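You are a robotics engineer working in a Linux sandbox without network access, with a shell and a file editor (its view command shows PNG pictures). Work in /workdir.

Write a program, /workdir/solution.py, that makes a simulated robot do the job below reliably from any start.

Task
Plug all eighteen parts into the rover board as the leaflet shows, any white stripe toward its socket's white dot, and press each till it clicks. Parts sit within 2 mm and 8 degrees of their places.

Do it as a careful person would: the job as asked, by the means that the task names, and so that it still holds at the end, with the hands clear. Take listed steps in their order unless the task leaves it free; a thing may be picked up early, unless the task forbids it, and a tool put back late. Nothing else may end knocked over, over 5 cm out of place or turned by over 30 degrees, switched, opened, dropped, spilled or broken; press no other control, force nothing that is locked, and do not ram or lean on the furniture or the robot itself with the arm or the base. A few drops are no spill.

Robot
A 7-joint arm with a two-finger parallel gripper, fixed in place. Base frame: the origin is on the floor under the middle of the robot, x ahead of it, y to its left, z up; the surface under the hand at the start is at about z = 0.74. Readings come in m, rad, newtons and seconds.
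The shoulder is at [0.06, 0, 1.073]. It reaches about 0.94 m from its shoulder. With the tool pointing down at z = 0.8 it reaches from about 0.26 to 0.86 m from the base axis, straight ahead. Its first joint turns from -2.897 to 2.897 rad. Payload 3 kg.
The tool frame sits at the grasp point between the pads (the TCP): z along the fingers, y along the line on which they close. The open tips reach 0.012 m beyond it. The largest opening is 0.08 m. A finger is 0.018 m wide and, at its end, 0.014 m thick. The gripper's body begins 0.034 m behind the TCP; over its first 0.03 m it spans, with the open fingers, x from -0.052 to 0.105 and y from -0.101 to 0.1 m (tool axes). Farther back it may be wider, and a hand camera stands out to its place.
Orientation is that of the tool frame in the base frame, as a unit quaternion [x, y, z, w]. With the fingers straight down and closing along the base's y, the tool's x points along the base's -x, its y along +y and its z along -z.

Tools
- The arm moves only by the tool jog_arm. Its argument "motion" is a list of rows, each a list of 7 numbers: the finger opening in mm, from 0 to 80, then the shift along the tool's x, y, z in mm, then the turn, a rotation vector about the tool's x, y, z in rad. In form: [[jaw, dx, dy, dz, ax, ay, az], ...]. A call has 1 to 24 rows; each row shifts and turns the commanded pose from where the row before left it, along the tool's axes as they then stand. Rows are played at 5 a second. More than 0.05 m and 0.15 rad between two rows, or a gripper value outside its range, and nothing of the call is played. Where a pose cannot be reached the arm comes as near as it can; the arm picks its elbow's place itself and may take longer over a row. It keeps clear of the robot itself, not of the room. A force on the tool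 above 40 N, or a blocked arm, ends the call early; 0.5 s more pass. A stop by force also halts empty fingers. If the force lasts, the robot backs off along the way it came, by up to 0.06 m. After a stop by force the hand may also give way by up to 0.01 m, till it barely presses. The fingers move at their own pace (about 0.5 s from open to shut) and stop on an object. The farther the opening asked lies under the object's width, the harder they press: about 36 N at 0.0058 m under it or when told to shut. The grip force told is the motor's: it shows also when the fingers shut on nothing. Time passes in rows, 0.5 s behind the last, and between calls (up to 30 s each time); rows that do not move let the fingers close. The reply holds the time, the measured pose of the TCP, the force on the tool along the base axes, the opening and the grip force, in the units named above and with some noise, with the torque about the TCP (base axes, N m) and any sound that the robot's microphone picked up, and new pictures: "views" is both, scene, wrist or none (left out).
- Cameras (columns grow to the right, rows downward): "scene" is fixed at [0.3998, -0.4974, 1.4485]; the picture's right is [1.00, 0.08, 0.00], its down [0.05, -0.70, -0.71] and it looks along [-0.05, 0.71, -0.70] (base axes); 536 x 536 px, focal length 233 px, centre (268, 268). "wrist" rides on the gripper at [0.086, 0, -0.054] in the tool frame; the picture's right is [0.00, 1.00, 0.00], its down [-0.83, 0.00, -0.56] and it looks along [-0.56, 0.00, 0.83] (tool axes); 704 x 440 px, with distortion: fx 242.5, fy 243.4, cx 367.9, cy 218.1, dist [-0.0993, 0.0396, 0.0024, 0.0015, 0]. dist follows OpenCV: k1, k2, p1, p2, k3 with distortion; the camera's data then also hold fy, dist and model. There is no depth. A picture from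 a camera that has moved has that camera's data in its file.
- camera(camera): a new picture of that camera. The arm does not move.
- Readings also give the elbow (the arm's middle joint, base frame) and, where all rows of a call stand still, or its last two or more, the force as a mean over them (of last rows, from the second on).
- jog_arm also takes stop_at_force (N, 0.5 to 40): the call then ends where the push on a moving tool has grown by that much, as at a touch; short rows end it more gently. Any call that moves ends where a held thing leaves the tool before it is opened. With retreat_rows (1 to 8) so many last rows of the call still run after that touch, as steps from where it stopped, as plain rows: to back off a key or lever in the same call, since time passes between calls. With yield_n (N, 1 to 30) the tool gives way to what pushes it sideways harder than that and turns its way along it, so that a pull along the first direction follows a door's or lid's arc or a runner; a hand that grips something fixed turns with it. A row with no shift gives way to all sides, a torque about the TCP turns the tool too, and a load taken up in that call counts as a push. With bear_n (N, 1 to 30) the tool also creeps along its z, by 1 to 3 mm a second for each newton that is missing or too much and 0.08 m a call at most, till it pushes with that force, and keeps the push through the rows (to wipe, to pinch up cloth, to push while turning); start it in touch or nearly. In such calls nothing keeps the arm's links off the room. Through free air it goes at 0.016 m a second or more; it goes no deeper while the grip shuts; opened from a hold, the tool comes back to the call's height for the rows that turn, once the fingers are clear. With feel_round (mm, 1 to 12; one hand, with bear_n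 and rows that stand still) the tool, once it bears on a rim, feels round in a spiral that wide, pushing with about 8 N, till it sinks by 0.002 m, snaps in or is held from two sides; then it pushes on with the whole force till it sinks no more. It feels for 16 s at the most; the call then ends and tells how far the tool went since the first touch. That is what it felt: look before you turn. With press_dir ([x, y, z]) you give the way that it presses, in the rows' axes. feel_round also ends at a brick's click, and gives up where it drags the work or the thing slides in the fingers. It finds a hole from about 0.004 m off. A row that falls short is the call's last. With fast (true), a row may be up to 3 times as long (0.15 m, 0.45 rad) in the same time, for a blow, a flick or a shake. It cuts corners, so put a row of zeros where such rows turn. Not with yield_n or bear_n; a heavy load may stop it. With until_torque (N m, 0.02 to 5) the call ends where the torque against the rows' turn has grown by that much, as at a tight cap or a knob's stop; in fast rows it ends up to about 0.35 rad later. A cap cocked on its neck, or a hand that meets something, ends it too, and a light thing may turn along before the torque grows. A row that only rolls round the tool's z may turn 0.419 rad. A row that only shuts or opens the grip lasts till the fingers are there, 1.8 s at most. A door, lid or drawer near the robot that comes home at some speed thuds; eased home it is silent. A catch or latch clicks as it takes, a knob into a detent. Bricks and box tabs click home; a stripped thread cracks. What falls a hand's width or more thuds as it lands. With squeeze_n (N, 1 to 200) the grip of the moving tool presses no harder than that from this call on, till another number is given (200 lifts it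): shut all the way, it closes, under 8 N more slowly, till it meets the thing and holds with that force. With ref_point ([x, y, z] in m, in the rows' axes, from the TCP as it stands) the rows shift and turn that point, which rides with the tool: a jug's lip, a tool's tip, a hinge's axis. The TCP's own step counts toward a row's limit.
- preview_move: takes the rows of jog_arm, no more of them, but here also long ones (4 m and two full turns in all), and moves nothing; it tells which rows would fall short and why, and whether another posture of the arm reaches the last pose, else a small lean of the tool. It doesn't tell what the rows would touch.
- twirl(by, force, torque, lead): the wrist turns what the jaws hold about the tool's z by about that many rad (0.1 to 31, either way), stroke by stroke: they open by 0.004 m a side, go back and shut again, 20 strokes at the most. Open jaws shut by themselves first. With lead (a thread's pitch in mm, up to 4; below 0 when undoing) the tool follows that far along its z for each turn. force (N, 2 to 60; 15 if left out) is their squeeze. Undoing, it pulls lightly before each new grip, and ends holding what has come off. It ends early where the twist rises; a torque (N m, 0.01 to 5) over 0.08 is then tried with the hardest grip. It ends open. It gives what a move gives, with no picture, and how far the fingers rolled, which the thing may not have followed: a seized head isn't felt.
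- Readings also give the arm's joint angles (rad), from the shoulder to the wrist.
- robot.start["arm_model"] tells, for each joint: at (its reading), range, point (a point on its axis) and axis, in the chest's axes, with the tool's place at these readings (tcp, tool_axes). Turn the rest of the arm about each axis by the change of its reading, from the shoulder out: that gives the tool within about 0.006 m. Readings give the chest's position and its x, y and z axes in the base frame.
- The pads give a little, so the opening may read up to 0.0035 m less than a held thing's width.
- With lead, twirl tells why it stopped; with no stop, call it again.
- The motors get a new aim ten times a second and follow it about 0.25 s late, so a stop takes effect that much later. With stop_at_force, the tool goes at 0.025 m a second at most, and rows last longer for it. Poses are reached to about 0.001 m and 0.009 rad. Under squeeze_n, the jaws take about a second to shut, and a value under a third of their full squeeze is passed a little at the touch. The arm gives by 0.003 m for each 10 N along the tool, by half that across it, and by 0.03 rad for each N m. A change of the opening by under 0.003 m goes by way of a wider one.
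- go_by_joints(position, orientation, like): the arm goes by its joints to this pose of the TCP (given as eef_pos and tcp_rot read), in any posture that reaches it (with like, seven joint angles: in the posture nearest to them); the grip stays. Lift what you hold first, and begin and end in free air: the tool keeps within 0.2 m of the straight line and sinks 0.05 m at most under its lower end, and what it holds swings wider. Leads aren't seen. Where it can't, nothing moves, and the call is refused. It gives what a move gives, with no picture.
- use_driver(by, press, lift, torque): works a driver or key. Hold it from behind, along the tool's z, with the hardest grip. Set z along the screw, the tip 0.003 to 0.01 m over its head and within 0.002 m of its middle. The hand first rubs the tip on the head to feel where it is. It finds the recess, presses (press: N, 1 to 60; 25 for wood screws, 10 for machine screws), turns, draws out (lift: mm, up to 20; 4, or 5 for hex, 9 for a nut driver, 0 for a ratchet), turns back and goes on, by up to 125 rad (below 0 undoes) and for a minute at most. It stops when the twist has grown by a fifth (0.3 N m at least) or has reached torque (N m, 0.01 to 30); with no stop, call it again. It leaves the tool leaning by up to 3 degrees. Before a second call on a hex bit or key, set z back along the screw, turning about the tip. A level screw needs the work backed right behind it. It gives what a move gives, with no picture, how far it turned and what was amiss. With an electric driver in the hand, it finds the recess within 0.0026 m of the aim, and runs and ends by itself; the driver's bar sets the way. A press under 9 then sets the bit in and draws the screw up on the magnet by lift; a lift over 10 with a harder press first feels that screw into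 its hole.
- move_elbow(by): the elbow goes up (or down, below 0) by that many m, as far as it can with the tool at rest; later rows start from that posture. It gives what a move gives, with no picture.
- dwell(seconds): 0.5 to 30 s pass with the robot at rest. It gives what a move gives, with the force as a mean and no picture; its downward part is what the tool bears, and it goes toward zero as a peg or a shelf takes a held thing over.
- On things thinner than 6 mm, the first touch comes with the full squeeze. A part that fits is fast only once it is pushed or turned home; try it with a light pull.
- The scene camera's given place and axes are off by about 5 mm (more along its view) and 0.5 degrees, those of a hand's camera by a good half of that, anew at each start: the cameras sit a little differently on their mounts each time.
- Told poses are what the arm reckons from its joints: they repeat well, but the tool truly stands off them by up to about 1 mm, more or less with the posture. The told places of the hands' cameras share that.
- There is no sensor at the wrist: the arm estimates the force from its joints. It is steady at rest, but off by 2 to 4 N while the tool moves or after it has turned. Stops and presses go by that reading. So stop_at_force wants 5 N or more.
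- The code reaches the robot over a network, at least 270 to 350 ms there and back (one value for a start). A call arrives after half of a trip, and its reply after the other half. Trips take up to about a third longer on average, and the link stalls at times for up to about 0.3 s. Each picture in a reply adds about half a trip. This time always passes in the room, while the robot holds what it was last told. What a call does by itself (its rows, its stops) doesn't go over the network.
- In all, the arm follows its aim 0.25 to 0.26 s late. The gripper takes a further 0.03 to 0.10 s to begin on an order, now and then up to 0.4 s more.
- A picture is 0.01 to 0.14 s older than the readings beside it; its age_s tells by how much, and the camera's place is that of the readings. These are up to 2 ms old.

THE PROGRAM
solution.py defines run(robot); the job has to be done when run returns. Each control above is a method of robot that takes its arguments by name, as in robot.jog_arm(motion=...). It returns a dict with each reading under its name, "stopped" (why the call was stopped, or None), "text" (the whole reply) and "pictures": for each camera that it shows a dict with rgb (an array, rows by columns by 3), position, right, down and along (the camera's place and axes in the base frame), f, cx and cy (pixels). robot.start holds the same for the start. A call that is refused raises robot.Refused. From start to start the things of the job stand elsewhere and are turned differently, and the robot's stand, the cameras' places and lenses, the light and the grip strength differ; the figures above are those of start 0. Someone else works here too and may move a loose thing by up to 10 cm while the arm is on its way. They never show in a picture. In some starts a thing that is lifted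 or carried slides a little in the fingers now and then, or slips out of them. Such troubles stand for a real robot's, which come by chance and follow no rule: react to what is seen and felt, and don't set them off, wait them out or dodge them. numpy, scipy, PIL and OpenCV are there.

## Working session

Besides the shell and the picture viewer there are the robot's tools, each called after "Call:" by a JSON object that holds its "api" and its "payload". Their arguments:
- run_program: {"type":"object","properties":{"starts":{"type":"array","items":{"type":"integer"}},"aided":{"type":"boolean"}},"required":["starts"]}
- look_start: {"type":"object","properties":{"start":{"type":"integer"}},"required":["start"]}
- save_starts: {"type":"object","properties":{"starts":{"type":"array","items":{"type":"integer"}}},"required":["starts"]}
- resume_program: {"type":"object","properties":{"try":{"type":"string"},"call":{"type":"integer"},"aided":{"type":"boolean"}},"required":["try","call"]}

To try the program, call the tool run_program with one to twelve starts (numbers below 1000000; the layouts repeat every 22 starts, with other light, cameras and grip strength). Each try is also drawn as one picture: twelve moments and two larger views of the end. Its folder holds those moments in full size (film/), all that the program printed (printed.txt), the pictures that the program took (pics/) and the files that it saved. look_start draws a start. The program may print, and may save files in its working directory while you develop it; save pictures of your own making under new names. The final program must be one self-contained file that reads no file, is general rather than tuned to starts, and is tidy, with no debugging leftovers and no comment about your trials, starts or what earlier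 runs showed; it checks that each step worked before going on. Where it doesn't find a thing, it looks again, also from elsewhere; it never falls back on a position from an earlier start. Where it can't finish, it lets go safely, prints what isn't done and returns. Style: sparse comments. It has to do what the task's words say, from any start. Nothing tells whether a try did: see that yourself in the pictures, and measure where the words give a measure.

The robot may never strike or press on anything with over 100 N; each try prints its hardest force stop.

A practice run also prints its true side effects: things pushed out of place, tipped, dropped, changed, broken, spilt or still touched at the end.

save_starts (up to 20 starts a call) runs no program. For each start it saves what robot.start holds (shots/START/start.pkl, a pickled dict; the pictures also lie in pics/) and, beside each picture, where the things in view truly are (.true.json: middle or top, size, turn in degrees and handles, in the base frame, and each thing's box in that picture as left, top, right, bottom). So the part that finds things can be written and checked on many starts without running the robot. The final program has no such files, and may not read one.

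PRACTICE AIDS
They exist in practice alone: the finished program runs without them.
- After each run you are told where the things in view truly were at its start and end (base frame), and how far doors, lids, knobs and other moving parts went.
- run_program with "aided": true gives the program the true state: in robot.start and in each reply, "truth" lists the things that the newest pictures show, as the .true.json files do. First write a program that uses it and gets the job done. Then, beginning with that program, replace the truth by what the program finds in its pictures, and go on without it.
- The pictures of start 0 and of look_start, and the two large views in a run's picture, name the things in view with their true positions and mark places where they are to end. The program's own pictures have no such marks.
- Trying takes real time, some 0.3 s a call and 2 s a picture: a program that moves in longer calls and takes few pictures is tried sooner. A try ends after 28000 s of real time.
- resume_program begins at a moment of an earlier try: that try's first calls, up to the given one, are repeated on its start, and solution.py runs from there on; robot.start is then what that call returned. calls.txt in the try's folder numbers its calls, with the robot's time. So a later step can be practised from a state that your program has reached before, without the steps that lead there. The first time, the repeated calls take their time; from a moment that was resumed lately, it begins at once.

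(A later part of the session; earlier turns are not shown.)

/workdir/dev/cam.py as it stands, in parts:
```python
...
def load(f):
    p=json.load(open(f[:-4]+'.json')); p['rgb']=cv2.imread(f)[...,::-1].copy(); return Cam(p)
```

View /tmp/a.png

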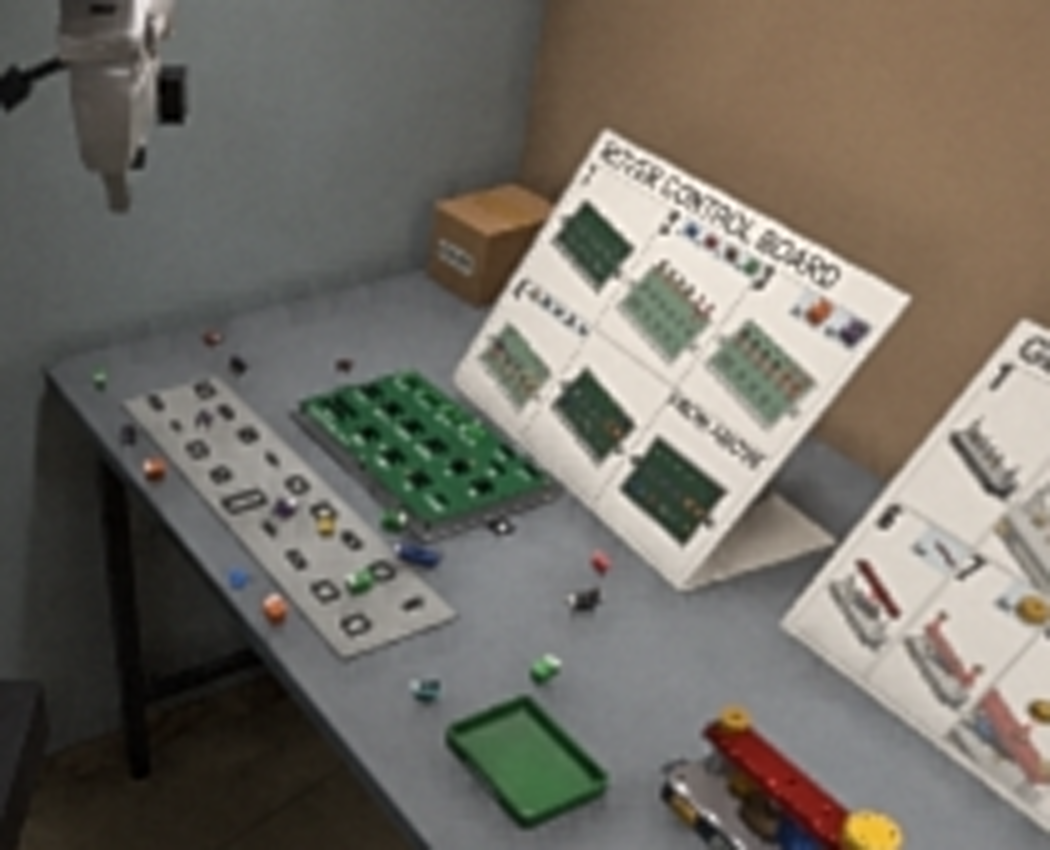

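View /tmp/m6.png

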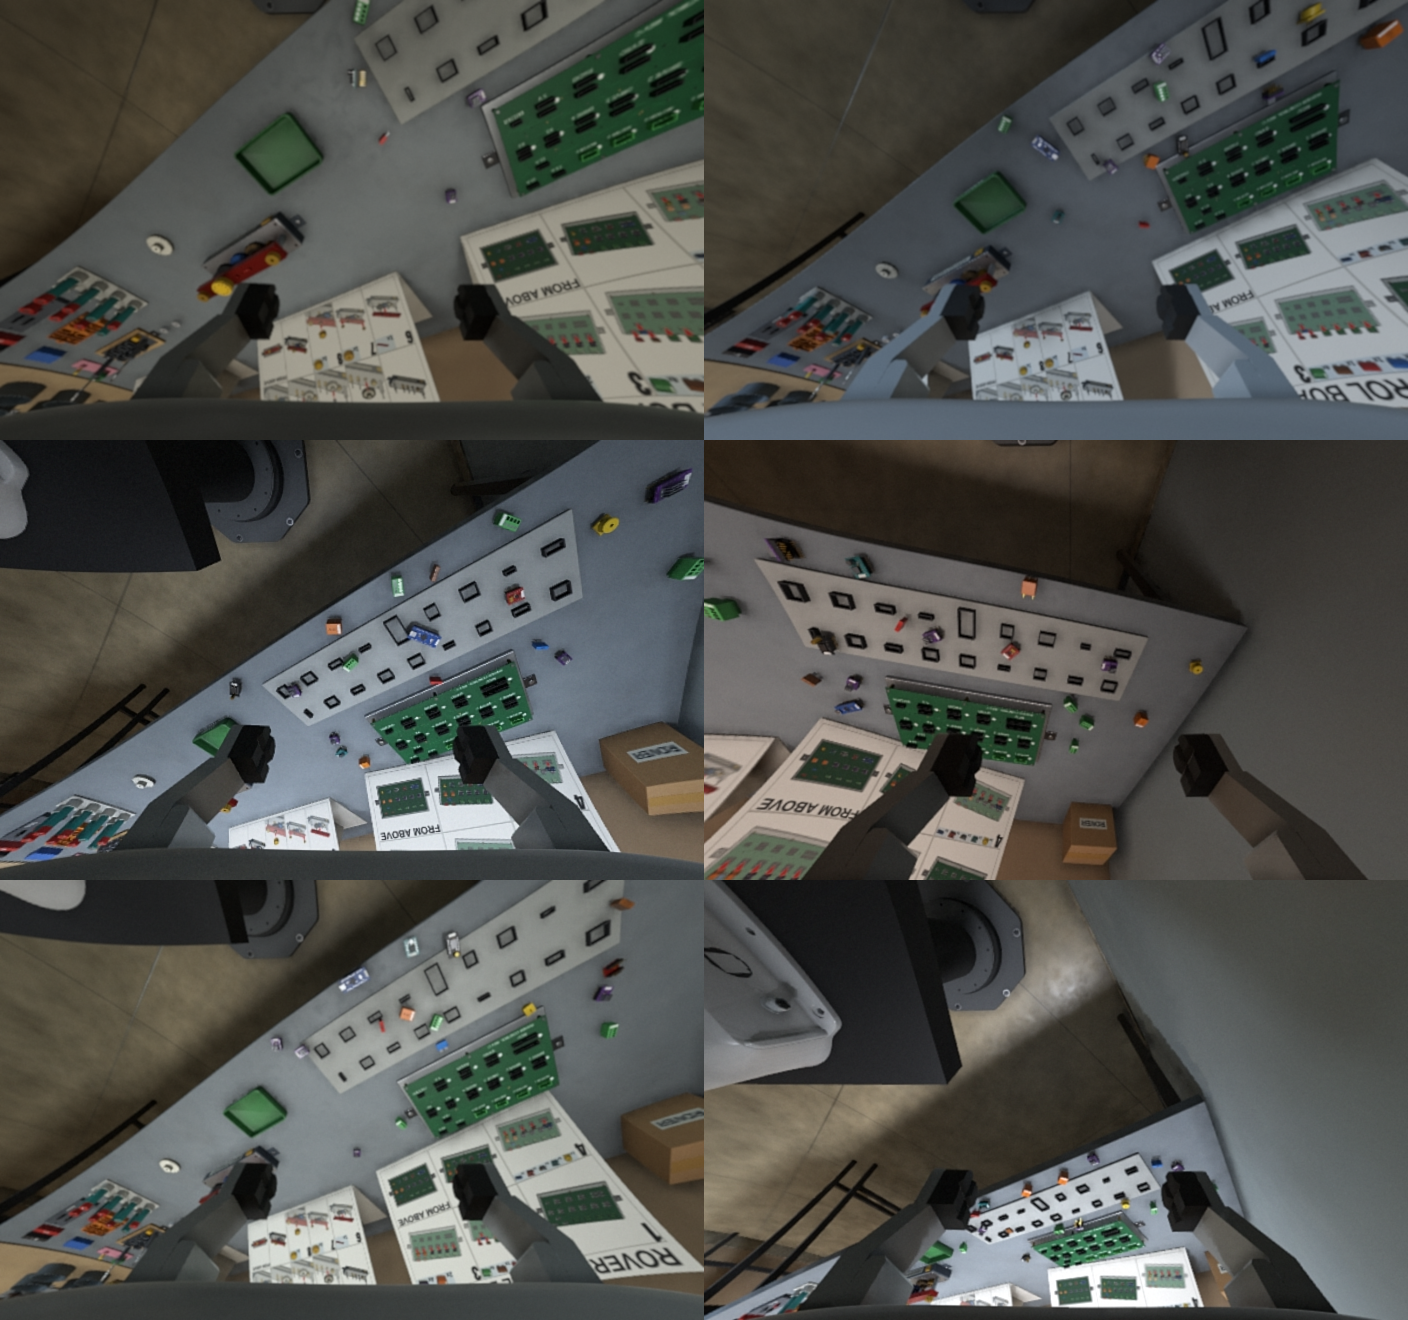

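View /tmp/m12.png

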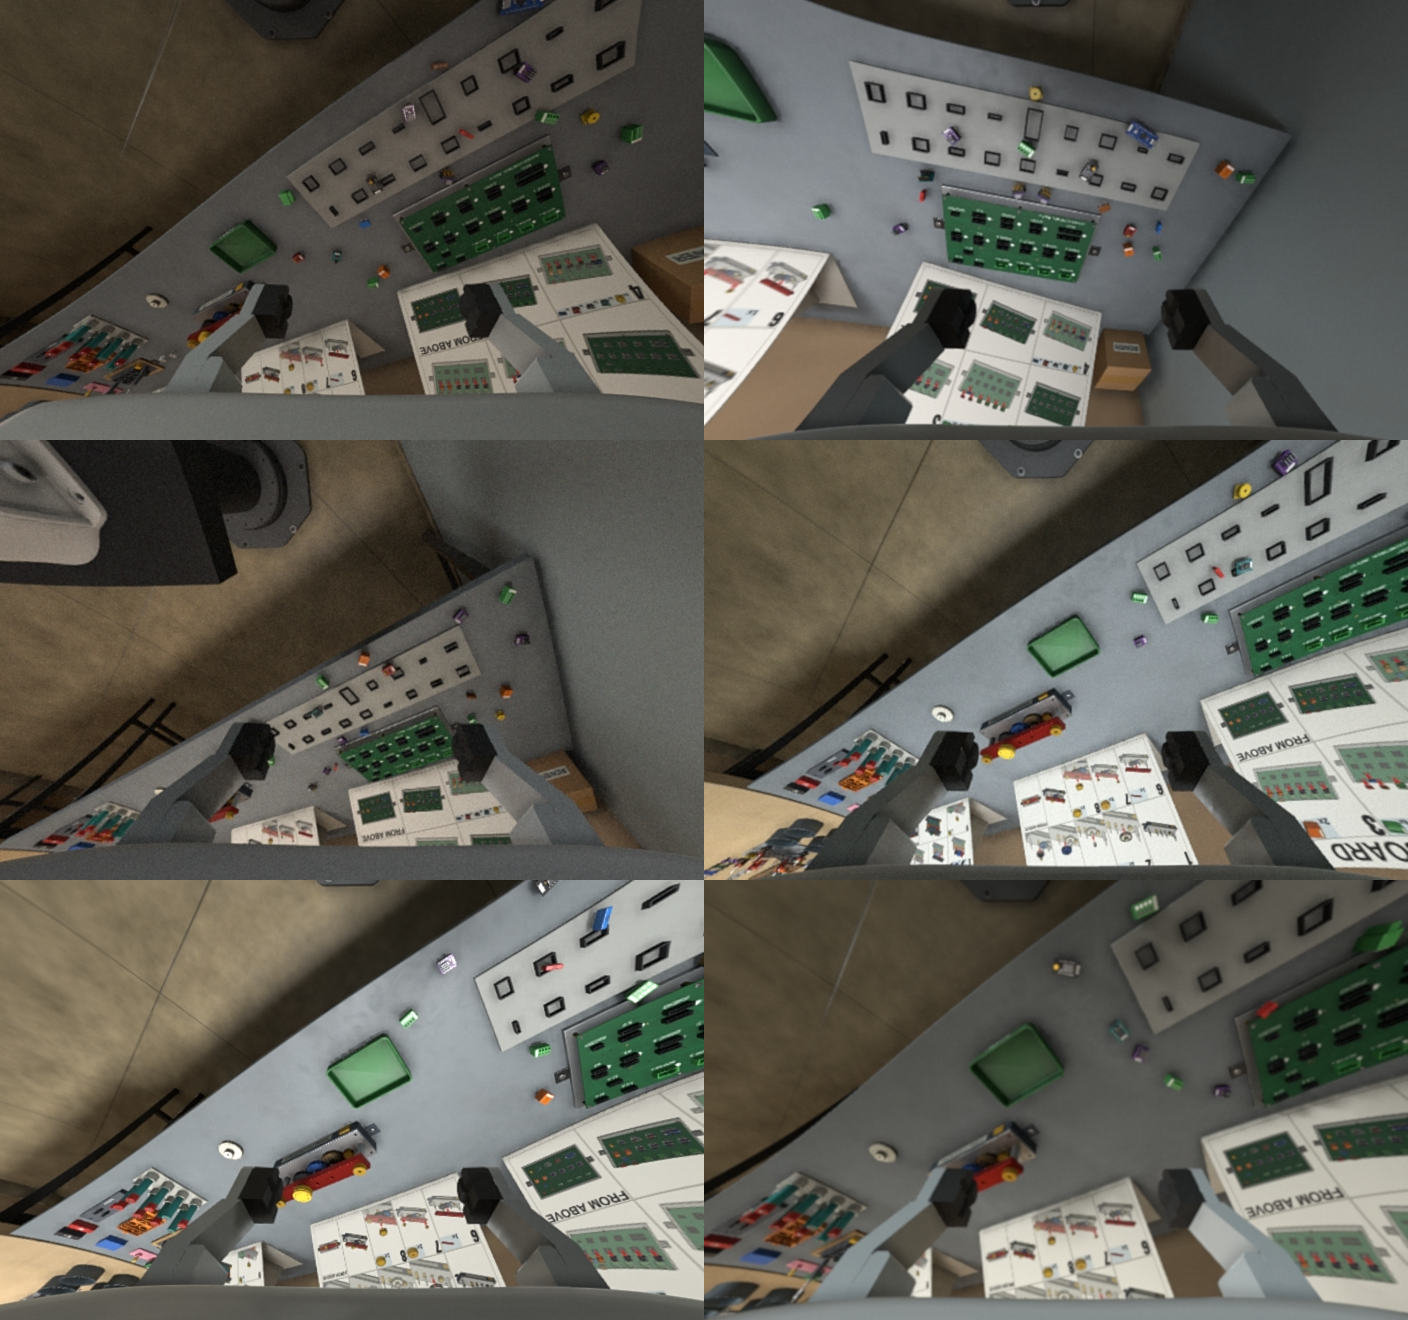

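```bash
cd /workdir; cat > dev/xlib.py <<'E'
import numpy as np, cv2, json, pickle, os, time
from scipy.spatial.transform import Rotation as Rot
def down(yaw):
    """tool pointing down, camera side (tool x) toward -yaw direction, i.e. camera looks toward yaw"""
    c,s=np.cos(yaw),np.sin(yaw)
    return np.array([[-c,-s,0],[-s,c,0],[0,0,-1.]])
def rv(v): return Rot.from_rotvec(v).as_matrix()
class Arm:
    def __init__(s,robot):
        s.r=robot; s.take(robot.start); s.sync(); s.jaw=s.last['width']*1000 if s.last['width']<0.0799 else 80; s.log=[]
    def take(s,o):
        s.last=o; s.p=np.array(o['eef_pos']); s.R=Rot.from_quat(o['tcp_rot']).as_matrix(); return o
    def sync(s): s.cp=s.p.copy(); s.cR=s.R.copy()
    def rows(s,p,R,jaw,step=0.045,turn=0.14):
        d=p-s.cp; w=Rot.from_matrix(s.cR.T@R).as_rotvec()
        n=int(max(1,np.ceil(np.linalg.norm(d)/step),np.ceil(np.linalg.norm(w)/turn)))
        out=[]
        for i in range(n):
            out.append([jaw,*(s.cR.T@d/n*1000),*(w/n)]); s.cp=s.cp+d/n; s.cR=s.cR@rv(w/n)
        return [[float(x) for x in r] for r in out]
    def go(s,p,R=None,jaw=None,views='none',step=0.045,still=0,**kw):
        R=s.cR if R is None else R
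        if jaw is not None: s.jaw=jaw
        rows=s.rows(np.array(p,float),R,s.jaw,step)+[[s.jaw,0,0,0,0,0,0]]*still
        while rows:
            part,rows=rows[:24],rows[24:]
            o=s.take(s.r.jog_arm(motion=part,views=views if not rows else 'none',**kw))
            if o['stopped']: print('STOP',o['stopped']); s.sync(); break
        s.keep(o)
        return o
    def keep(s,o):
        s.log.append({k:v for k,v in o.items()})
    def err(s): return np.round((s.p-s.cp)*1000,2),np.round(Rot.from_matrix(s.R@s.cR.T).as_rotvec()*1000,1)
    def save(s,name='log.pkl'): pickle.dump(s.log,open(name,'wb'))
def look_pose(target,yaw,h,back):
    """TCP pose so that camera is h above target and `back` behind it"""
    R=down(yaw); cam=np.array(target)+np.array([-back*np.cos(yaw),-back*np.sin(yaw),h])
    return cam-R@np.array([0.086,0,-0.054]),R
E
cat dev/xlib.py > solution.py; cat >> solution.py <<'E'
def run(robot):
    print(os.getcwd(), os.path.exists('/workdir/dev/xlib.py'), os.cpu_count())
    a=Arm(robot); t0=time.time()
    Y=np.radians(33.8); u=np.array([np.cos(Y),np.sin(Y),0]); v=np.array([-u[1],u[0],0]); C=np.array([0.502,0.594,0.755])
    def shot(p,R,tag):
        o=a.go(p,R,views='wrist',still=2); print(tag,o['time'],a.err(),o['ft_force'],round(time.time()-t0,1))
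    shot(*look_pose(C,Y,0.25,0.12),'board')
    print(a.last['text'])
    o=robot.camera(camera='scene'); print(o['text'], o.keys())
    shot(*look_pose(C,Y,0.17,0.08),'board')
    for dv in (0.09,0.03,-0.03,-0.09):
        for du in (-0.05,0.0):
            shot(*look_pose(C+dv*v+du*u,Y,0.11,0.04),'close')
    shot(*look_pose(C,Y,0.25,0.12),'board')
    # leaflet
    for dv,du,h in ((0.12,-0.02,0.30),(0,-0.02,0.30),(-0.12,-0.02,0.30),(-0.12,-0.04,0.2),(0,-0.04,0.2),(0.12,-0.04,0.2)):
        R=down(Y)@rv([0,-0.35,0])
        cam=C+dv*v+du*u+[0,0,h]
        shot(cam-R@np.array([0.086,0,-0.054]),R,'leaf')
    robot.camera(camera='scene')
    a.save()
E
```

```text
(no output)
```

Call:
{"api": "run_program", "payload": {"starts": [0], "aided": true}}

```text
start 0: the program ran to its end; ended at 36 s after 19 calls; force stops 0; side effects: none; picture: runs/003_start0/film.png
truly, at the start (base frame, m): controller module middle [0.492, 0.401, 0.754], turned 1.0 degrees; gyro module middle [0.253, 0.823, 0.748], turned 128.0 degrees; radio module middle [0.643, 0.351, 0.752], turned 15.0 degrees; regulator module middle [0.495, 0.221, 0.751], turned -6.0 degrees; buzzer module middle [0.404, 0.44, 0.755], turned 5.0 degrees; motor driver module middle [0.181, 0.601, 0.748], turned -50.0 degrees; motor driver module middle [0.29, 0.76, 0.75], turned 41.0 degrees; motor driver module middle [0.263, 0.626, 0.758], turned -99.0 degrees; motor driver module middle [0.361, 0.465, 0.758], turned -134.0 degrees; relay middle [0.221, 0.524, 0.751], turned 13.0 degrees; relay middle [0.361, 0.31, 0.751], turned -67.0 degrees; terminal plug middle [0.47, 0.457, 0.75], turned 167.0 degrees; terminal plug middle [0.131, 0.713, 0.75], turned 96.0 degrees; terminal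 plug middle [0.437, 0.349, 0.757], turned 24.0 degrees; brown fuse middle [0.416, 0.766, 0.75], turned -4.0 degrees; red fuse middle [0.665, 0.402, 0.75], turned -66.0 degrees
truly, at the end (base frame, m): controller module middle [0.492, 0.401, 0.754], turned 1.0 degrees; brown fuse middle [0.416, 0.766, 0.75], turned -4.0 degrees; red fuse middle [0.665, 0.402, 0.75], turned -66.0 degrees; rover board leaflet middle [0.725, 0.612, 0.873], turned -62.0 degrees; module holder middle [0.345, 0.5, 0.747], turned -58.0 degrees; storage box middle [0.607, 1.026, 0.79], turned -56.0 degrees
/workdir/runs/003_start0 True 2
board 2.5 (array([ 0.25,  0.01, -0.1 ]), array([-3.8, -1.2,  2.4])) [-0.6, -0.9, 1.4] 1.8
time: 2.5
eef_pos: [0.474, 0.5751, 0.9509]
tcp_rot: [-0.292, 0.957, -0.002, 0.0]
ft_force: [-0.6, -0.9, 1.4]
mean force: [-0.55, -0.34, 1.06]
moment: [0.23, -0.22, 0.19]
width: 0.0801
grasp_force: 0.0
joint angles: [0.967, 0.613, -0.024, 1.497, 0.014, 1.035, 0.349]
elbow: [0.2031, 0.2039, 1.284]
joints allow a turn about the tool's z of: [1.92, -4.363]
chest position: [0.0001, 0.0, 1.0732]
chest axes: [[1.0, 0.0, 0.0], [0.0, 1.0, 0.0], [0.0, 0.0, 1.0]]
taken dict_keys(['stopped', 'text', 'taken', 'truth', 'pictures'])
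board 4.9 (array([ 0.41, -0.34,  0.  ]), array([-3.8, -1.2,  0.5])) [-0.9, -0.3, 1.4] 3.5
close 7.0 (array([-0.11, -0.06, -0.2 ]), array([-3.8, -1.2,  2.4])) [-2.0, -1.1, 0.8] 4.4
close 8.7 (array([-10.36,  -7.08,   0.1 ]), array([-1.9, -0.6,  0.5])) [-1.4, -0.2, 0.8] 5.3
close 10.9 (array([-10.09,  -7.5 ,   0.6 ]), array([-3.2, -3.1,  0.5])) [-2.1, -0.3, 1.0] 6.3
close 12.7 (array([-9.94, -7.52,  0.1 ]), array([-3.8, -1.2,  0.5])) [-1.1, -0.4, 0.3] 7.4
close 14.5 (array([-10.16,  -7.85,   0.5 ]), array([-3.2, -3.1,  0.5])) [-0.8, -0.7, 0.8] 8.4
close 16.2 (array([-10.31,  -7.76,   0.2 ]), array([-3.8, -1.2,  0.5])) [-1.5, -0.4, 0.5] 9.3
close 18.0 (array([-10.34,  -7.39,   0.2 ]), array([-3.8, -1.2,  0.5])) [-0.9, -0.6, 0.6] 10.2
close 19.8 (array([-10.09,  -6.8 ,   0.6 ]), array([-3.8, -1.2,  0.5])) [-0.3, 0.0, 1.4] 11.2
board 22.2 (array([-10.35,  -7.49,   0.5 ]), array([-3.8, -1.2,  2.4])) [-0.2, -0.1, 0.6] 12.3
leaf 24.7 (array([-10.54,  -7.23,   0.24]), array([-3.6,  2.5, -3.2])) [-0.8, -1.2, 1.5] 13.4
leaf 26.7 (array([-10.  ,  -7.22,   0.34]), array([-3.6,  2.5, -3.2])) [-2.1, -0.5, 2.7] 14.5
leaf 28.8 (array([-9.85, -7.2 ,  0.44]), array([-3.3,  0.1, -0.9])) [-1.7, 0.1, 1.0] 15.7
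leaf 30.8 (array([-10.13,  -7.27,   0.54]), array([-3.3,  0.1, -0.9])) [-1.3, -1.1, 1.1] 16.7
leaf 33.0 (array([-10.48,  -7.29,   0.44]), array([-3.3,  0.1, -0.9])) [-2.0, -1.6, 1.2] 17.8
leaf 35.1 (array([-10.62,  -7.31,   0.34]), array([-3.3,  0.1, -0.9])) [-1.4, -1.4, 1.9] 18.9
```

```bash
cd /workdir/runs/003_start0; ls . pics film; cat calls.txt | cut -c1-300; python3 -c "
import pickle
L=pickle.load(open('log.pkl','rb'))
print(L[3]['text']); print(L[3].keys()); print(L[3]['truth']); print({k:v for k,v in L[3]['pictures']['wrist'].items() if k!='rgb'}); print(L[3]['tcp_rot'],L[3]['eef_pos'])
"
```

```text
.:
calls.txt
film
film.png
log.pkl
pics
printed.txt
solution.py

film:
00_0s.png
01_3s.png
02_3s.png
03_9s.png
04_14s.png
05_20s.png
06_20s.png
07_27s.png
08_33s.png
09_36s.png
10_36s.png
11_36s.png

pics:
000_scene.json
000_scene.png
000_wrist.json
000_wrist.png
001_wrist.json
001_wrist.png
002_scene.json
002_scene.png
003_wrist.json
003_wrist.png
004_wrist.json
004_wrist.png
005_wrist.json
005_wrist.png
007_wrist.json
007_wrist.png
008_wrist.json
008_wrist.png
009_wrist.json
009_wrist.png
011_wrist.json
011_wrist.png
012_wrist.json
012_wrist.png
013_wrist.json
013_wrist.png
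015_wrist.json
015_wrist.png
016_wrist.json
016_wrist.png
017_wrist.json
017_wrist.png
019_wrist.json
019_wrist.png
020_wrist.json
020_wrist.png
021_wrist.json
021_wrist.png
023_wrist.json
023_wrist.png
024_scene.json
024_scene.png
1 2.5 s jog_arm
2 3.1 s camera
3 4.9 s jog_arm
4 7.0 s jog_arm
5 8.7 s jog_arm
6 10.9 s jog_arm
7 12.7 s jog_arm
8 14.5 s jog_arm
9 16.2 s jog_arm
10 18.0 s jog_arm
11 19.8 s jog_arm
12 22.2 s jog_arm
13 24.7 s jog_arm
14 26.7 s jog_arm
15 28.8 s jog_arm
16 30.8 s jog_arm
17 33.0 s jog_arm
18 35.1 s jog_arm
19 35.5 s camera
time: 8.7
eef_pos: [0.4798, 0.6873, 0.8111]
tcp_rot: [-0.291, 0.957, -0.001, 0.0]
ft_force: [-1.4, -0.2, 0.8]
moment: [-0.11, -0.34, 0.13]
width: 0.0801
grasp_force: 0.0
joint angles: [1.031, 1.381, -0.03, 0.487, 0.028, 1.274, 0.428]
elbow: [0.2291, 0.2781, 1.0519]
out of reach, approached as far as the arm can: row 2 (row 2: the arm is stretched; short by 0.013 m and 0.0 rad)
joints allow a turn about the tool's z of: [1.571, -4.189]
chest position: [0.0001, 0.0, 1.0732]
chest axes: [[1.0, 0.0, 0.0], [0.0, 1.0, 0.0], [0.0, 0.0, 1.0]]
dict_keys(['stopped', 'text', 'time', 'eef_pos', 'tcp_rot', 'ft_force', 'moment', 'width', 'grasp_force', 'joint angles', 'elbow', 'out of reach, approached as far as the arm can', "joints allow a turn about the tool's z of", 'chest position', 'chest axes', 'truth', 'pictures'])
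[{'name': 'controller module', 'centre': [0.492, 0.401, 0.754], 'size': [0.046, 0.019, 0.018], 'yaw': 1.0, 'tilt': 15, 'foot_top_z': [0.739, 0.769]}, {'name': 'motor driver module', 'centre': [0.29, 0.76, 0.75], 'size': [0.021, 0.016, 0.023], 'yaw': 41.0, 'tilt': 83, 'foot_top_z': [0.739, 0.762]}, {'name': 'brown fuse', 'centre': [0.416, 0.766, 0.75], 'size': [0.019, 0.006, 0.02], 'yaw': -4.0, 'tilt': 0, 'foot_top_z': [0.74, 0.759]}, {'name': 'module holder', 'centre': [0.345, 0.5, 0.747], 'size': [0.49, 0.124, 0.015], 'yaw': -58.0, 'tilt': 0, 'foot_top_z': [0.74, 0.755]}, {'name': 'rover board leaflet', 'centre': [0.725, 0.612, 0.873], 'size': [0.42, 0.193, 0.265], 'yaw': -62.0, 'tilt': 0, 'foot_top_z': [0.74, 1.005]}, {'name': 'storage box', 'centre': [0.607, 1.026, 0.79], 'size': [0.11, 0.13, 0.1], 'yaw': -56.0, 'tilt': 0, 'foot_top_z': [0.74, 0.84]}]
{'position': array([0.4086, 0.6387, 0.8646]), 'right': array([-0.5558,  0.8312, -0.0021]), 'down': array([0.6872, 0.4609, 0.5616]), 'along': array([ 0.4678,  0.3107, -0.8275]), 'f': 242.5, 'cx': 367.9, 'cy': 218.1, 'fy': 243.4, 'dist': array([-0.0993,  0.0396,  0.0024,  0.0015,  0.    ]), 'model': 'radial', 'age_s': 0.029}
[-0.291, 0.957, -0.001, 0.0] [0.4798, 0.6873, 0.8111]
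```

View /workdir/runs/003_start0/film.png

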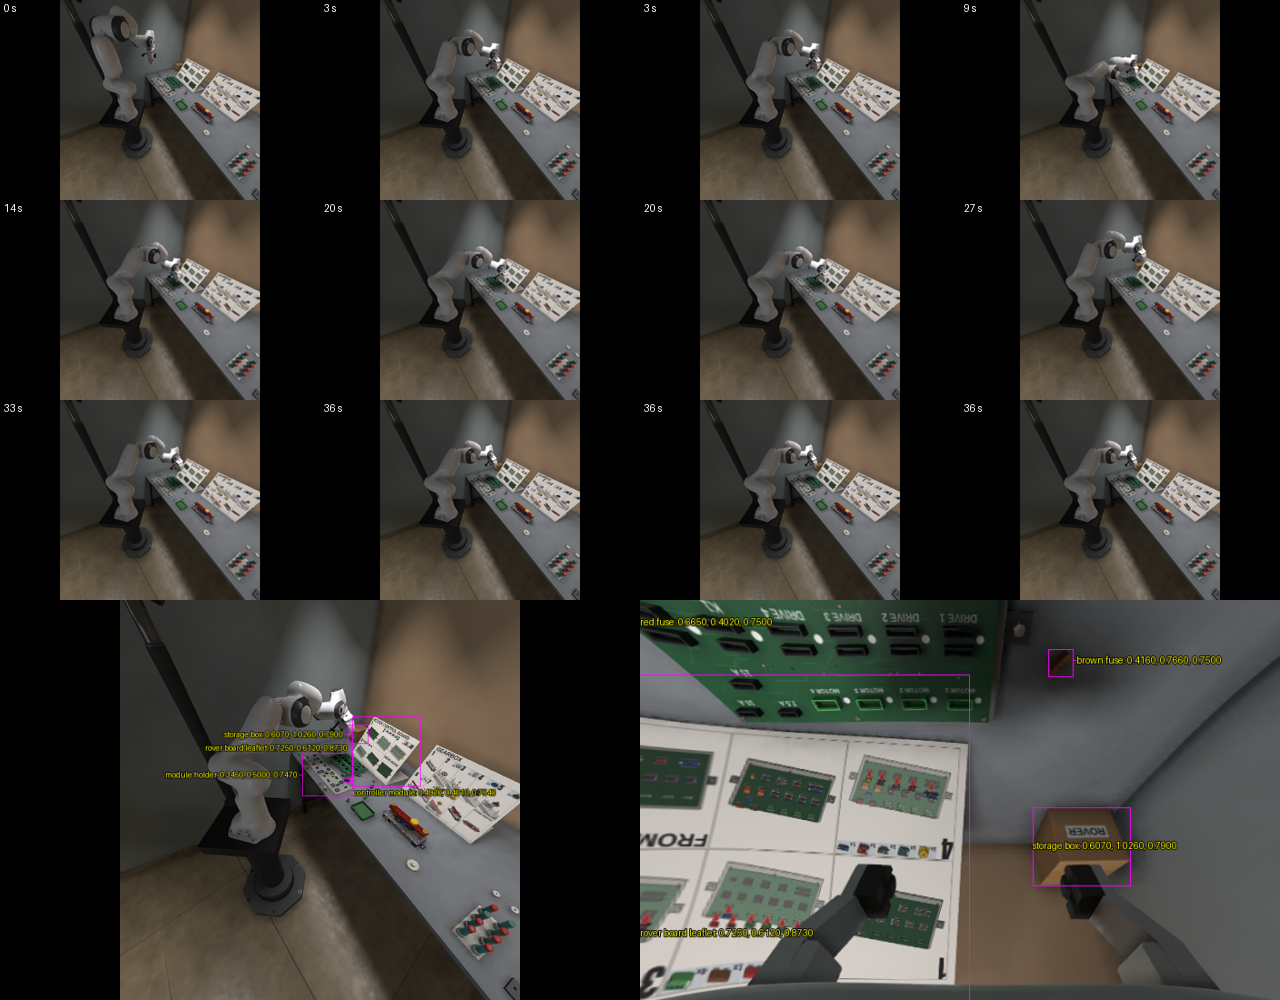

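```bash
cd /workdir/runs/003_start0/pics; cat > /workdir/dev/mont.py <<'E'
import sys,cv2,numpy as np
# usage: mont.py out cols scale rot files...
out,cols,sc,rot=sys.argv[1],int(sys.argv[2]),float(sys.argv[3]),int(sys.argv[4])
ims=[cv2.imread(f) for f in sys.argv[5:]]
if rot: ims=[i[::-1,::-1].copy() for i in ims]
ims=[cv2.resize(i,None,fx=sc,fy=sc,interpolation=cv2.INTER_CUBIC if sc>1 else cv2.INTER_AREA) for i in ims]
h=max(i.shape[0] for i in ims); w=max(i.shape[1] for i in ims)
ims=[cv2.copyMakeBorder(i,0,h-i.shape[0],0,w-i.shape[1],0) for i in ims]
for i,f in zip(ims,sys.argv[5:]): cv2.putText(i,f.split('/')[-1][:-4],(3,14),0,0.5,(0,255,255),1)
while len(ims)%cols: ims.append(ims[0]*0)
cv2.imwrite(out,np.vstack([np.hstack(ims[i:i+cols]) for i in range(0,len(ims),cols)]))
E
python3 /workdir/dev/mont.py /tmp/a.png 1 2 1 003_wrist.png 008_wrist.png;  python3 /workdir/dev/mont.py /tmp/b.png 1 2 1 017_wrist.png 020_wrist.png
```

```text
(no output)
```

View /tmp/a.png

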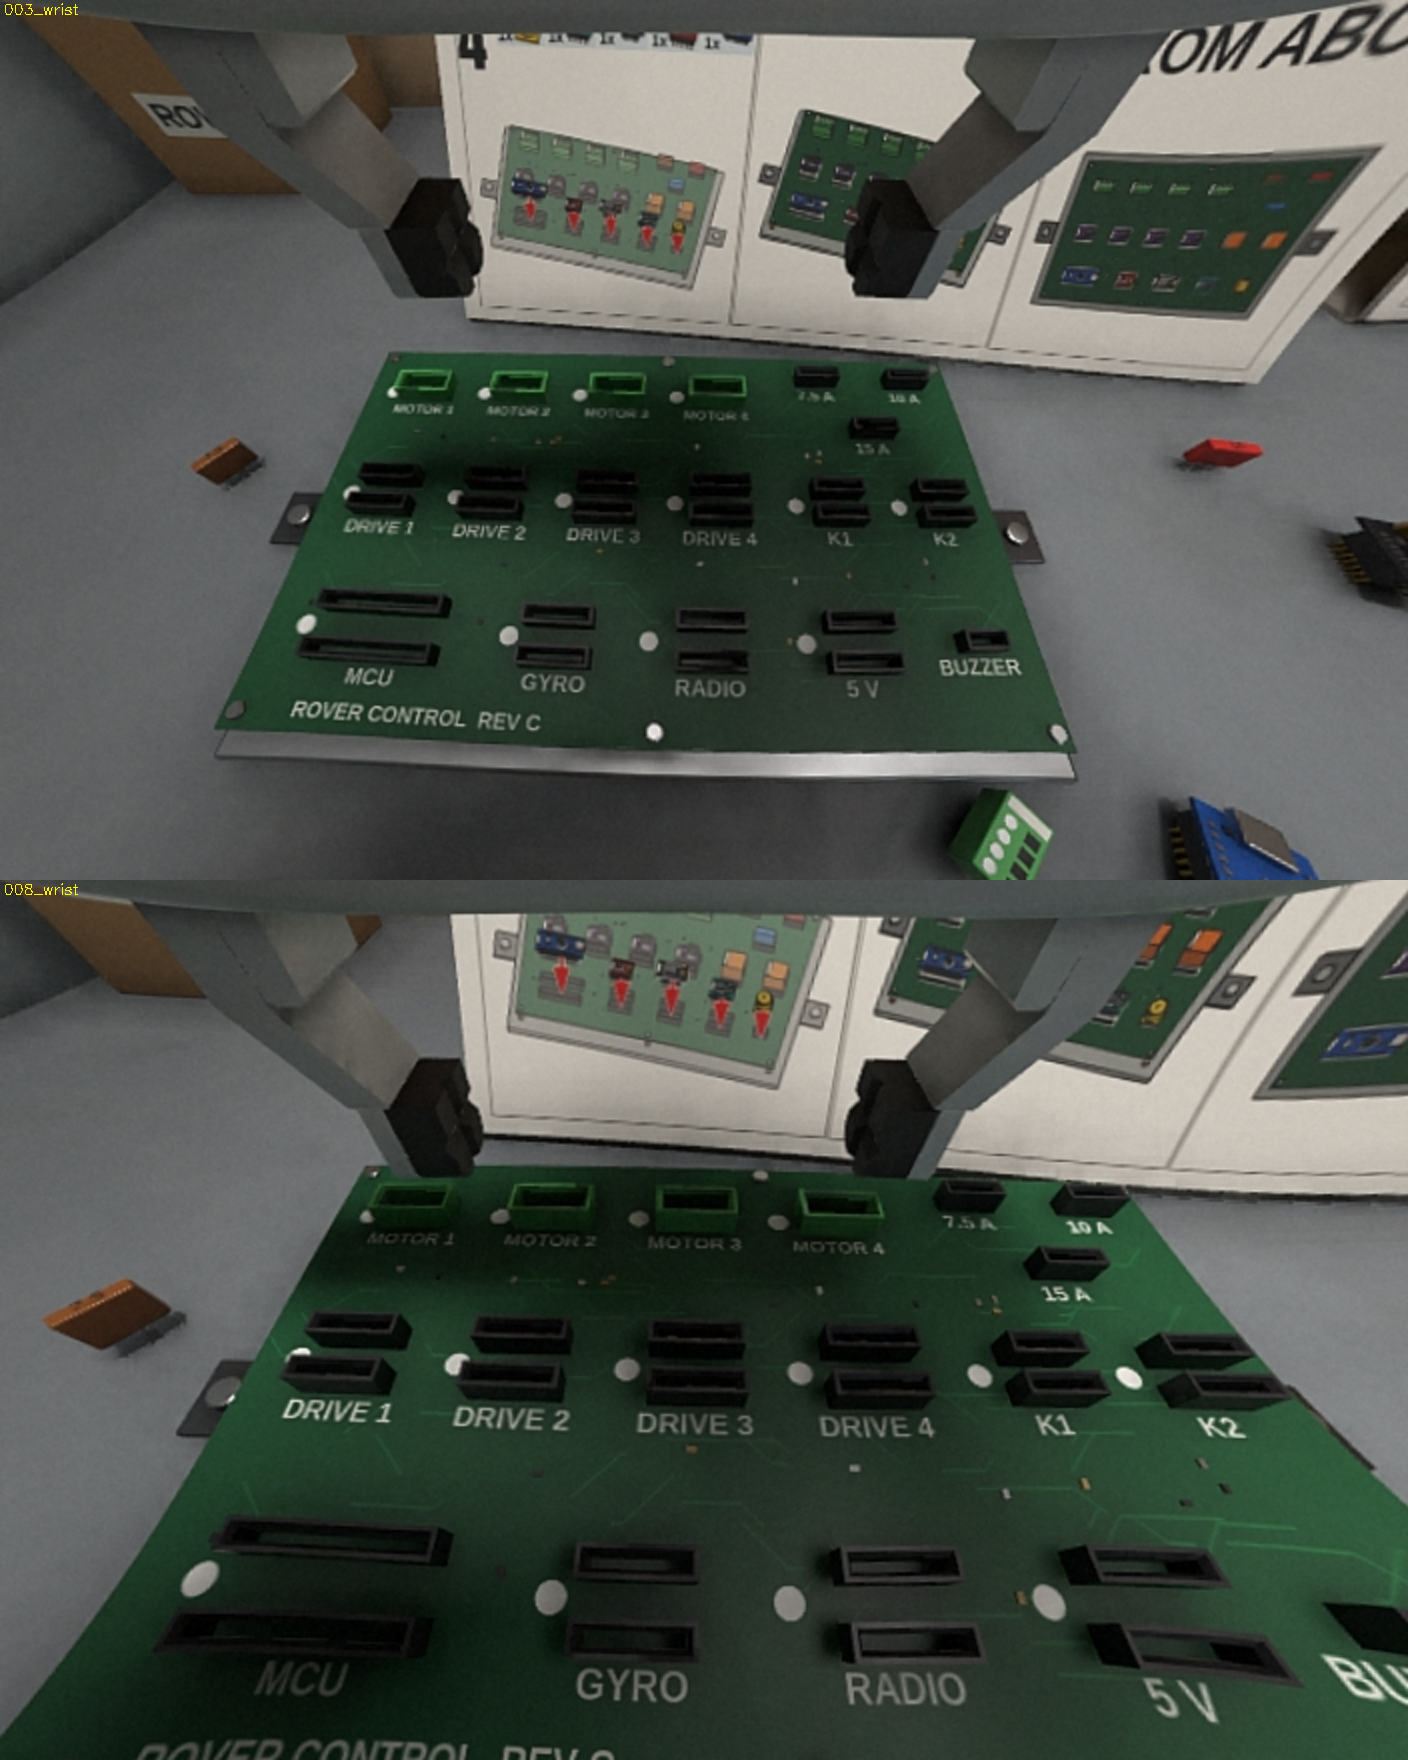

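View /tmp/b.png

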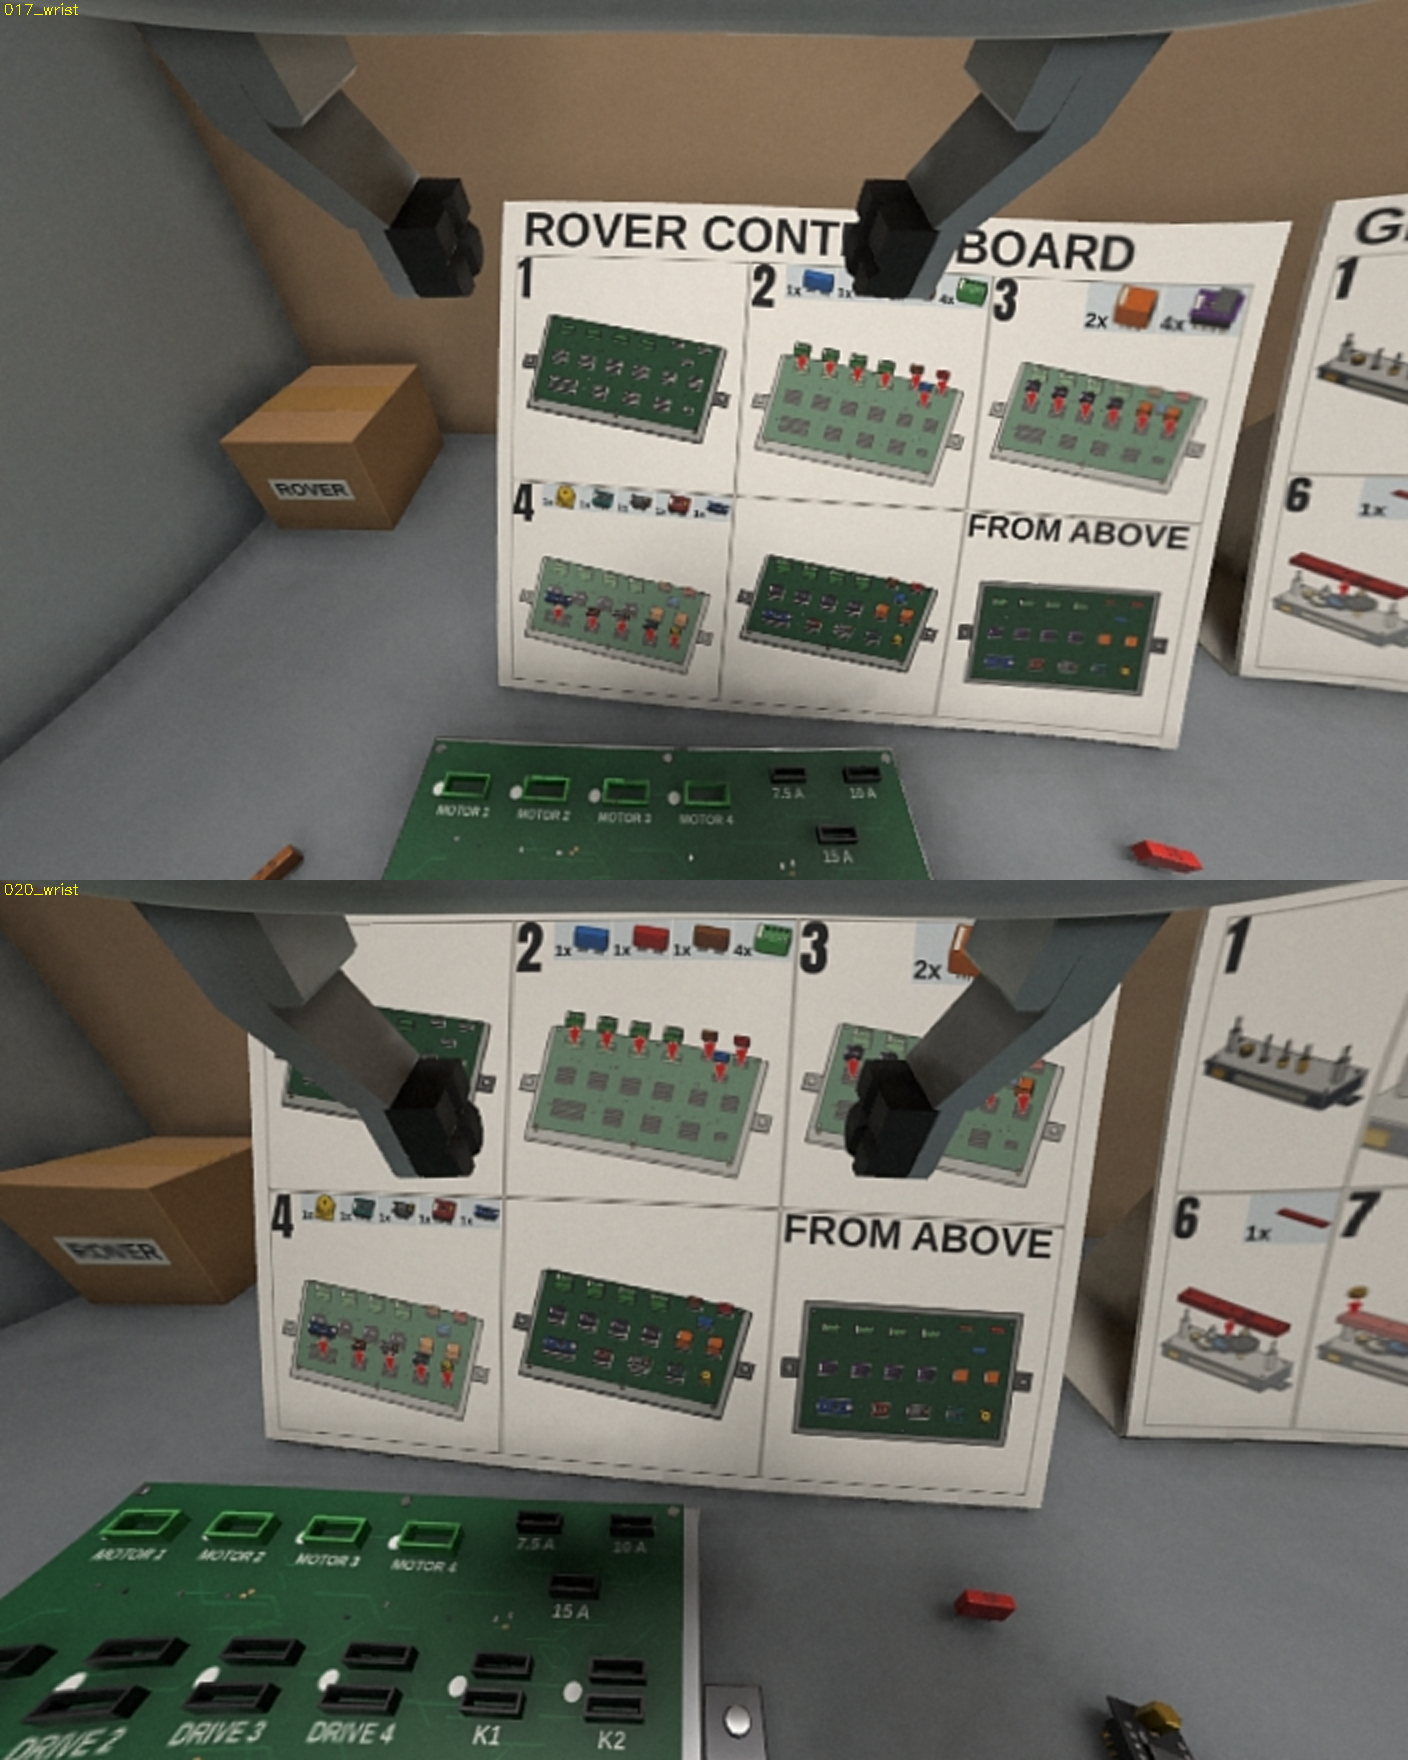

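```bash
cd /workdir; cat > dev/xlib.py <<'E'
import numpy as np, cv2, json, pickle, os, time
from scipy.spatial.transform import Rotation as Rot
SH=np.array([0.06,0,1.073]); CAM=np.array([0.086,0,-0.054])
def down(yaw):
    c,s=np.cos(yaw),np.sin(yaw)
    return np.array([[-c,-s,0],[-s,c,0],[0,0,-1.]])
def rv(v): return Rot.from_rotvec(v).as_matrix()
def lg(R): return Rot.from_matrix(R).as_rotvec()
def stretch(p,R):
    d=p-0.207*R[:,2]-SH; h=d@R[:,2]; r=np.sqrt(max(d@d-h*h,0)); return np.hypot(h,r-0.088)
def split(p,R):
    """tilt rotvec (base) and yaw relative to the arm's azimuth, unwrapped to joint 7's range"""
    z=R[:,2]; ax=np.cross([0,0,-1.],z); n=np.linalg.norm(ax)
    t=ax/n*np.arctan2(n,-z[2]) if n>1e-9 else np.zeros(3)
    D=rv(-t)@R; yaw=np.arctan2(-D[1,0],-D[0,0]); w=p-0.207*z; az=np.arctan2(w[1],w[0]-0.06)
    rel=(yaw-az+2.356)%(2*np.pi)-2.356
    return t,az+rel,rel
def ok(p,R):
    return stretch(p,R)<0.712 and stretch(p,R)>0.26 and -1.98<split(p,R)[2]<3.55
class Arm:
    def __init__(s,robot):
        s.r=robot; s.take(robot.start); s.sync(); s.jaw=s.last['width']*1000 if s.last['width']<0.0799 else 80; s.log=[]
    def take(s,o):
        s.last=o; s.p=np.array(o['eef_pos']); s.R=Rot.from_quat(o['tcp_rot']).as_matrix(); return o
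    def sync(s): s.cp=s.p.copy(); s.cR=s.R.copy()
    def rows(s,p,R,jaw,step=0.045,turn=0.13):
        t0,y0,_=split(s.cp,s.cR); t1,y1,_=split(p,R); p0=s.cp.copy()
        n=int(max(1,np.ceil(np.linalg.norm(p-p0)/step),np.ceil((np.hypot(np.linalg.norm(t1-t0)*1.05,y1-y0))/turn)))
        out=[]
        for i in range(1,n+1):
            f=i/n; q=p0+(p-p0)*f; Q=rv(t0+(t1-t0)*f)@down(y0+(y1-y0)*f)
            out.append([jaw,*(s.cR.T@(q-s.cp)*1000),*lg(s.cR.T@Q)]); s.cp=q; s.cR=Q
        return [[float(x) for x in r] for r in out]
    def go(s,p,R=None,jaw=None,views='none',step=0.045,still=0,tag=None,**kw):
        R=s.cR if R is None else R
        if jaw is not None: s.jaw=jaw
        rows=s.rows(np.array(p,float),R,s.jaw,step)+[[s.jaw,0,0,0,0,0,0]]*still
        while rows:
            part,rows=rows[:24],rows[24:]
            o=s.take(s.r.jog_arm(motion=part,views=views if not rows else 'none',**kw))
            if o['stopped'] or 'out of reach' in o['text']:
                print('STOP',o['stopped'],[l for l in o['text'].split('\n') if 'reach' in l]); s.sync(); break
        if np.linalg.norm(s.p-s.cp)>0.003: print('resync',s.err()); s.sync()
        o['tag']=tag; s.log.append(o)
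        return o
    def err(s): return np.round((s.p-s.cp)*1000,2),np.round(lg(s.R@s.cR.T)*1000,1)
    def save(s,name='log.pkl'): pickle.dump(s.log,open(name,'wb'))
def look_pose(target,yaw,h,back,pitch=0):
    R=down(yaw)@rv([0,-pitch,0]); cam=np.array(target)+np.array([-back*np.cos(yaw),-back*np.sin(yaw),h])
    return cam-R@CAM,R
HAND=np.array([[x,y,z] for x in (-0.055,0.11) for y in (-0.105,0.105) for z in (-0.03,-0.15)]+[[0,y,0.012] for y in (-.055,.055)])
E
cat dev/xlib.py > solution.py; cat >> solution.py <<'E'
def run(robot):
    a=Arm(robot); t0=time.time()
    Y=np.radians(33.8); u=np.array([np.cos(Y),np.sin(Y),0]); v=np.array([-u[1],u[0],0]); C=np.array([0.502,0.594,0.755])
    L0=np.array([0.655,0.575,0.74]); Ln=np.array([np.cos(np.radians(28)),np.sin(np.radians(28)),0])
    def free(p,R):
        H=p+HAND@R.T
        if ((H-L0)@Ln>(H[:,2]-0.74)*0.6-0.015).any(): return False
        if ((H-np.array([0.069,0.775,0]))@np.array([-0.53,0.848,0])>-0.01).any(): return False
        return ok(p,R)
    things=[t for t in robot.start['truth']]
    things+=[dict(name='blue fuse',centre=[0.325,0.375,0.75]),dict(name='terminal plug',centre=[0.555,0.265,0.75])]
    for y in (-0.9,0,0.9,1.8,2.7):
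        for h,b in ((0.2,0.08),(0.14,0.03)):
            p,R=look_pose(C-0.02*u,Y+y,h,b)
            if free(p,R): a.go(p,R,views='wrist',still=2,tag=('board',))
    for i,t in enumerate(things):
        c=np.array(t['centre']); az=np.arctan2(c[1],c[0]-0.06); first=True
        for y in np.arange(-1.9,3.6,0.68)[::1 if i%2 else -1]:
            for h,b in ((0.09,0.02),(0.09,0.075)):
                p,R=look_pose([c[0],c[1],0.752],az+y,h,b)
                if free(p,R):
                    if first: a.go(a.cp*[1,1,0]+[0,0,0.9]); a.go(p*[1,1,0]+[0,0,0.9],R); first=False
                    a.go(p,R,views='wrist',still=2,tag=(i,t['name'],t['centre']))
        print(i,t['name'],len(a.log),round(time.time()-t0))
    a.go(a.cp*[1,1,0]+[0,0,1.05])
    a.go([0.45,0,1.1],down(0))
    for y in np.arange(-2.2,2.8,0.785):
        a.go([0.39,-0.25,1.1],down(y),views='scene',tag=('hand',))
    a.go([0.39,-0.25,1.1],down(0),jaw=16,views='both',still=4,tag=('hand',))
    a.go([0.39,-0.25,1.1],down(0),jaw=0,views='both',still=4,tag=('hand',))
    a.save()
E
```

```text
(no output)
```

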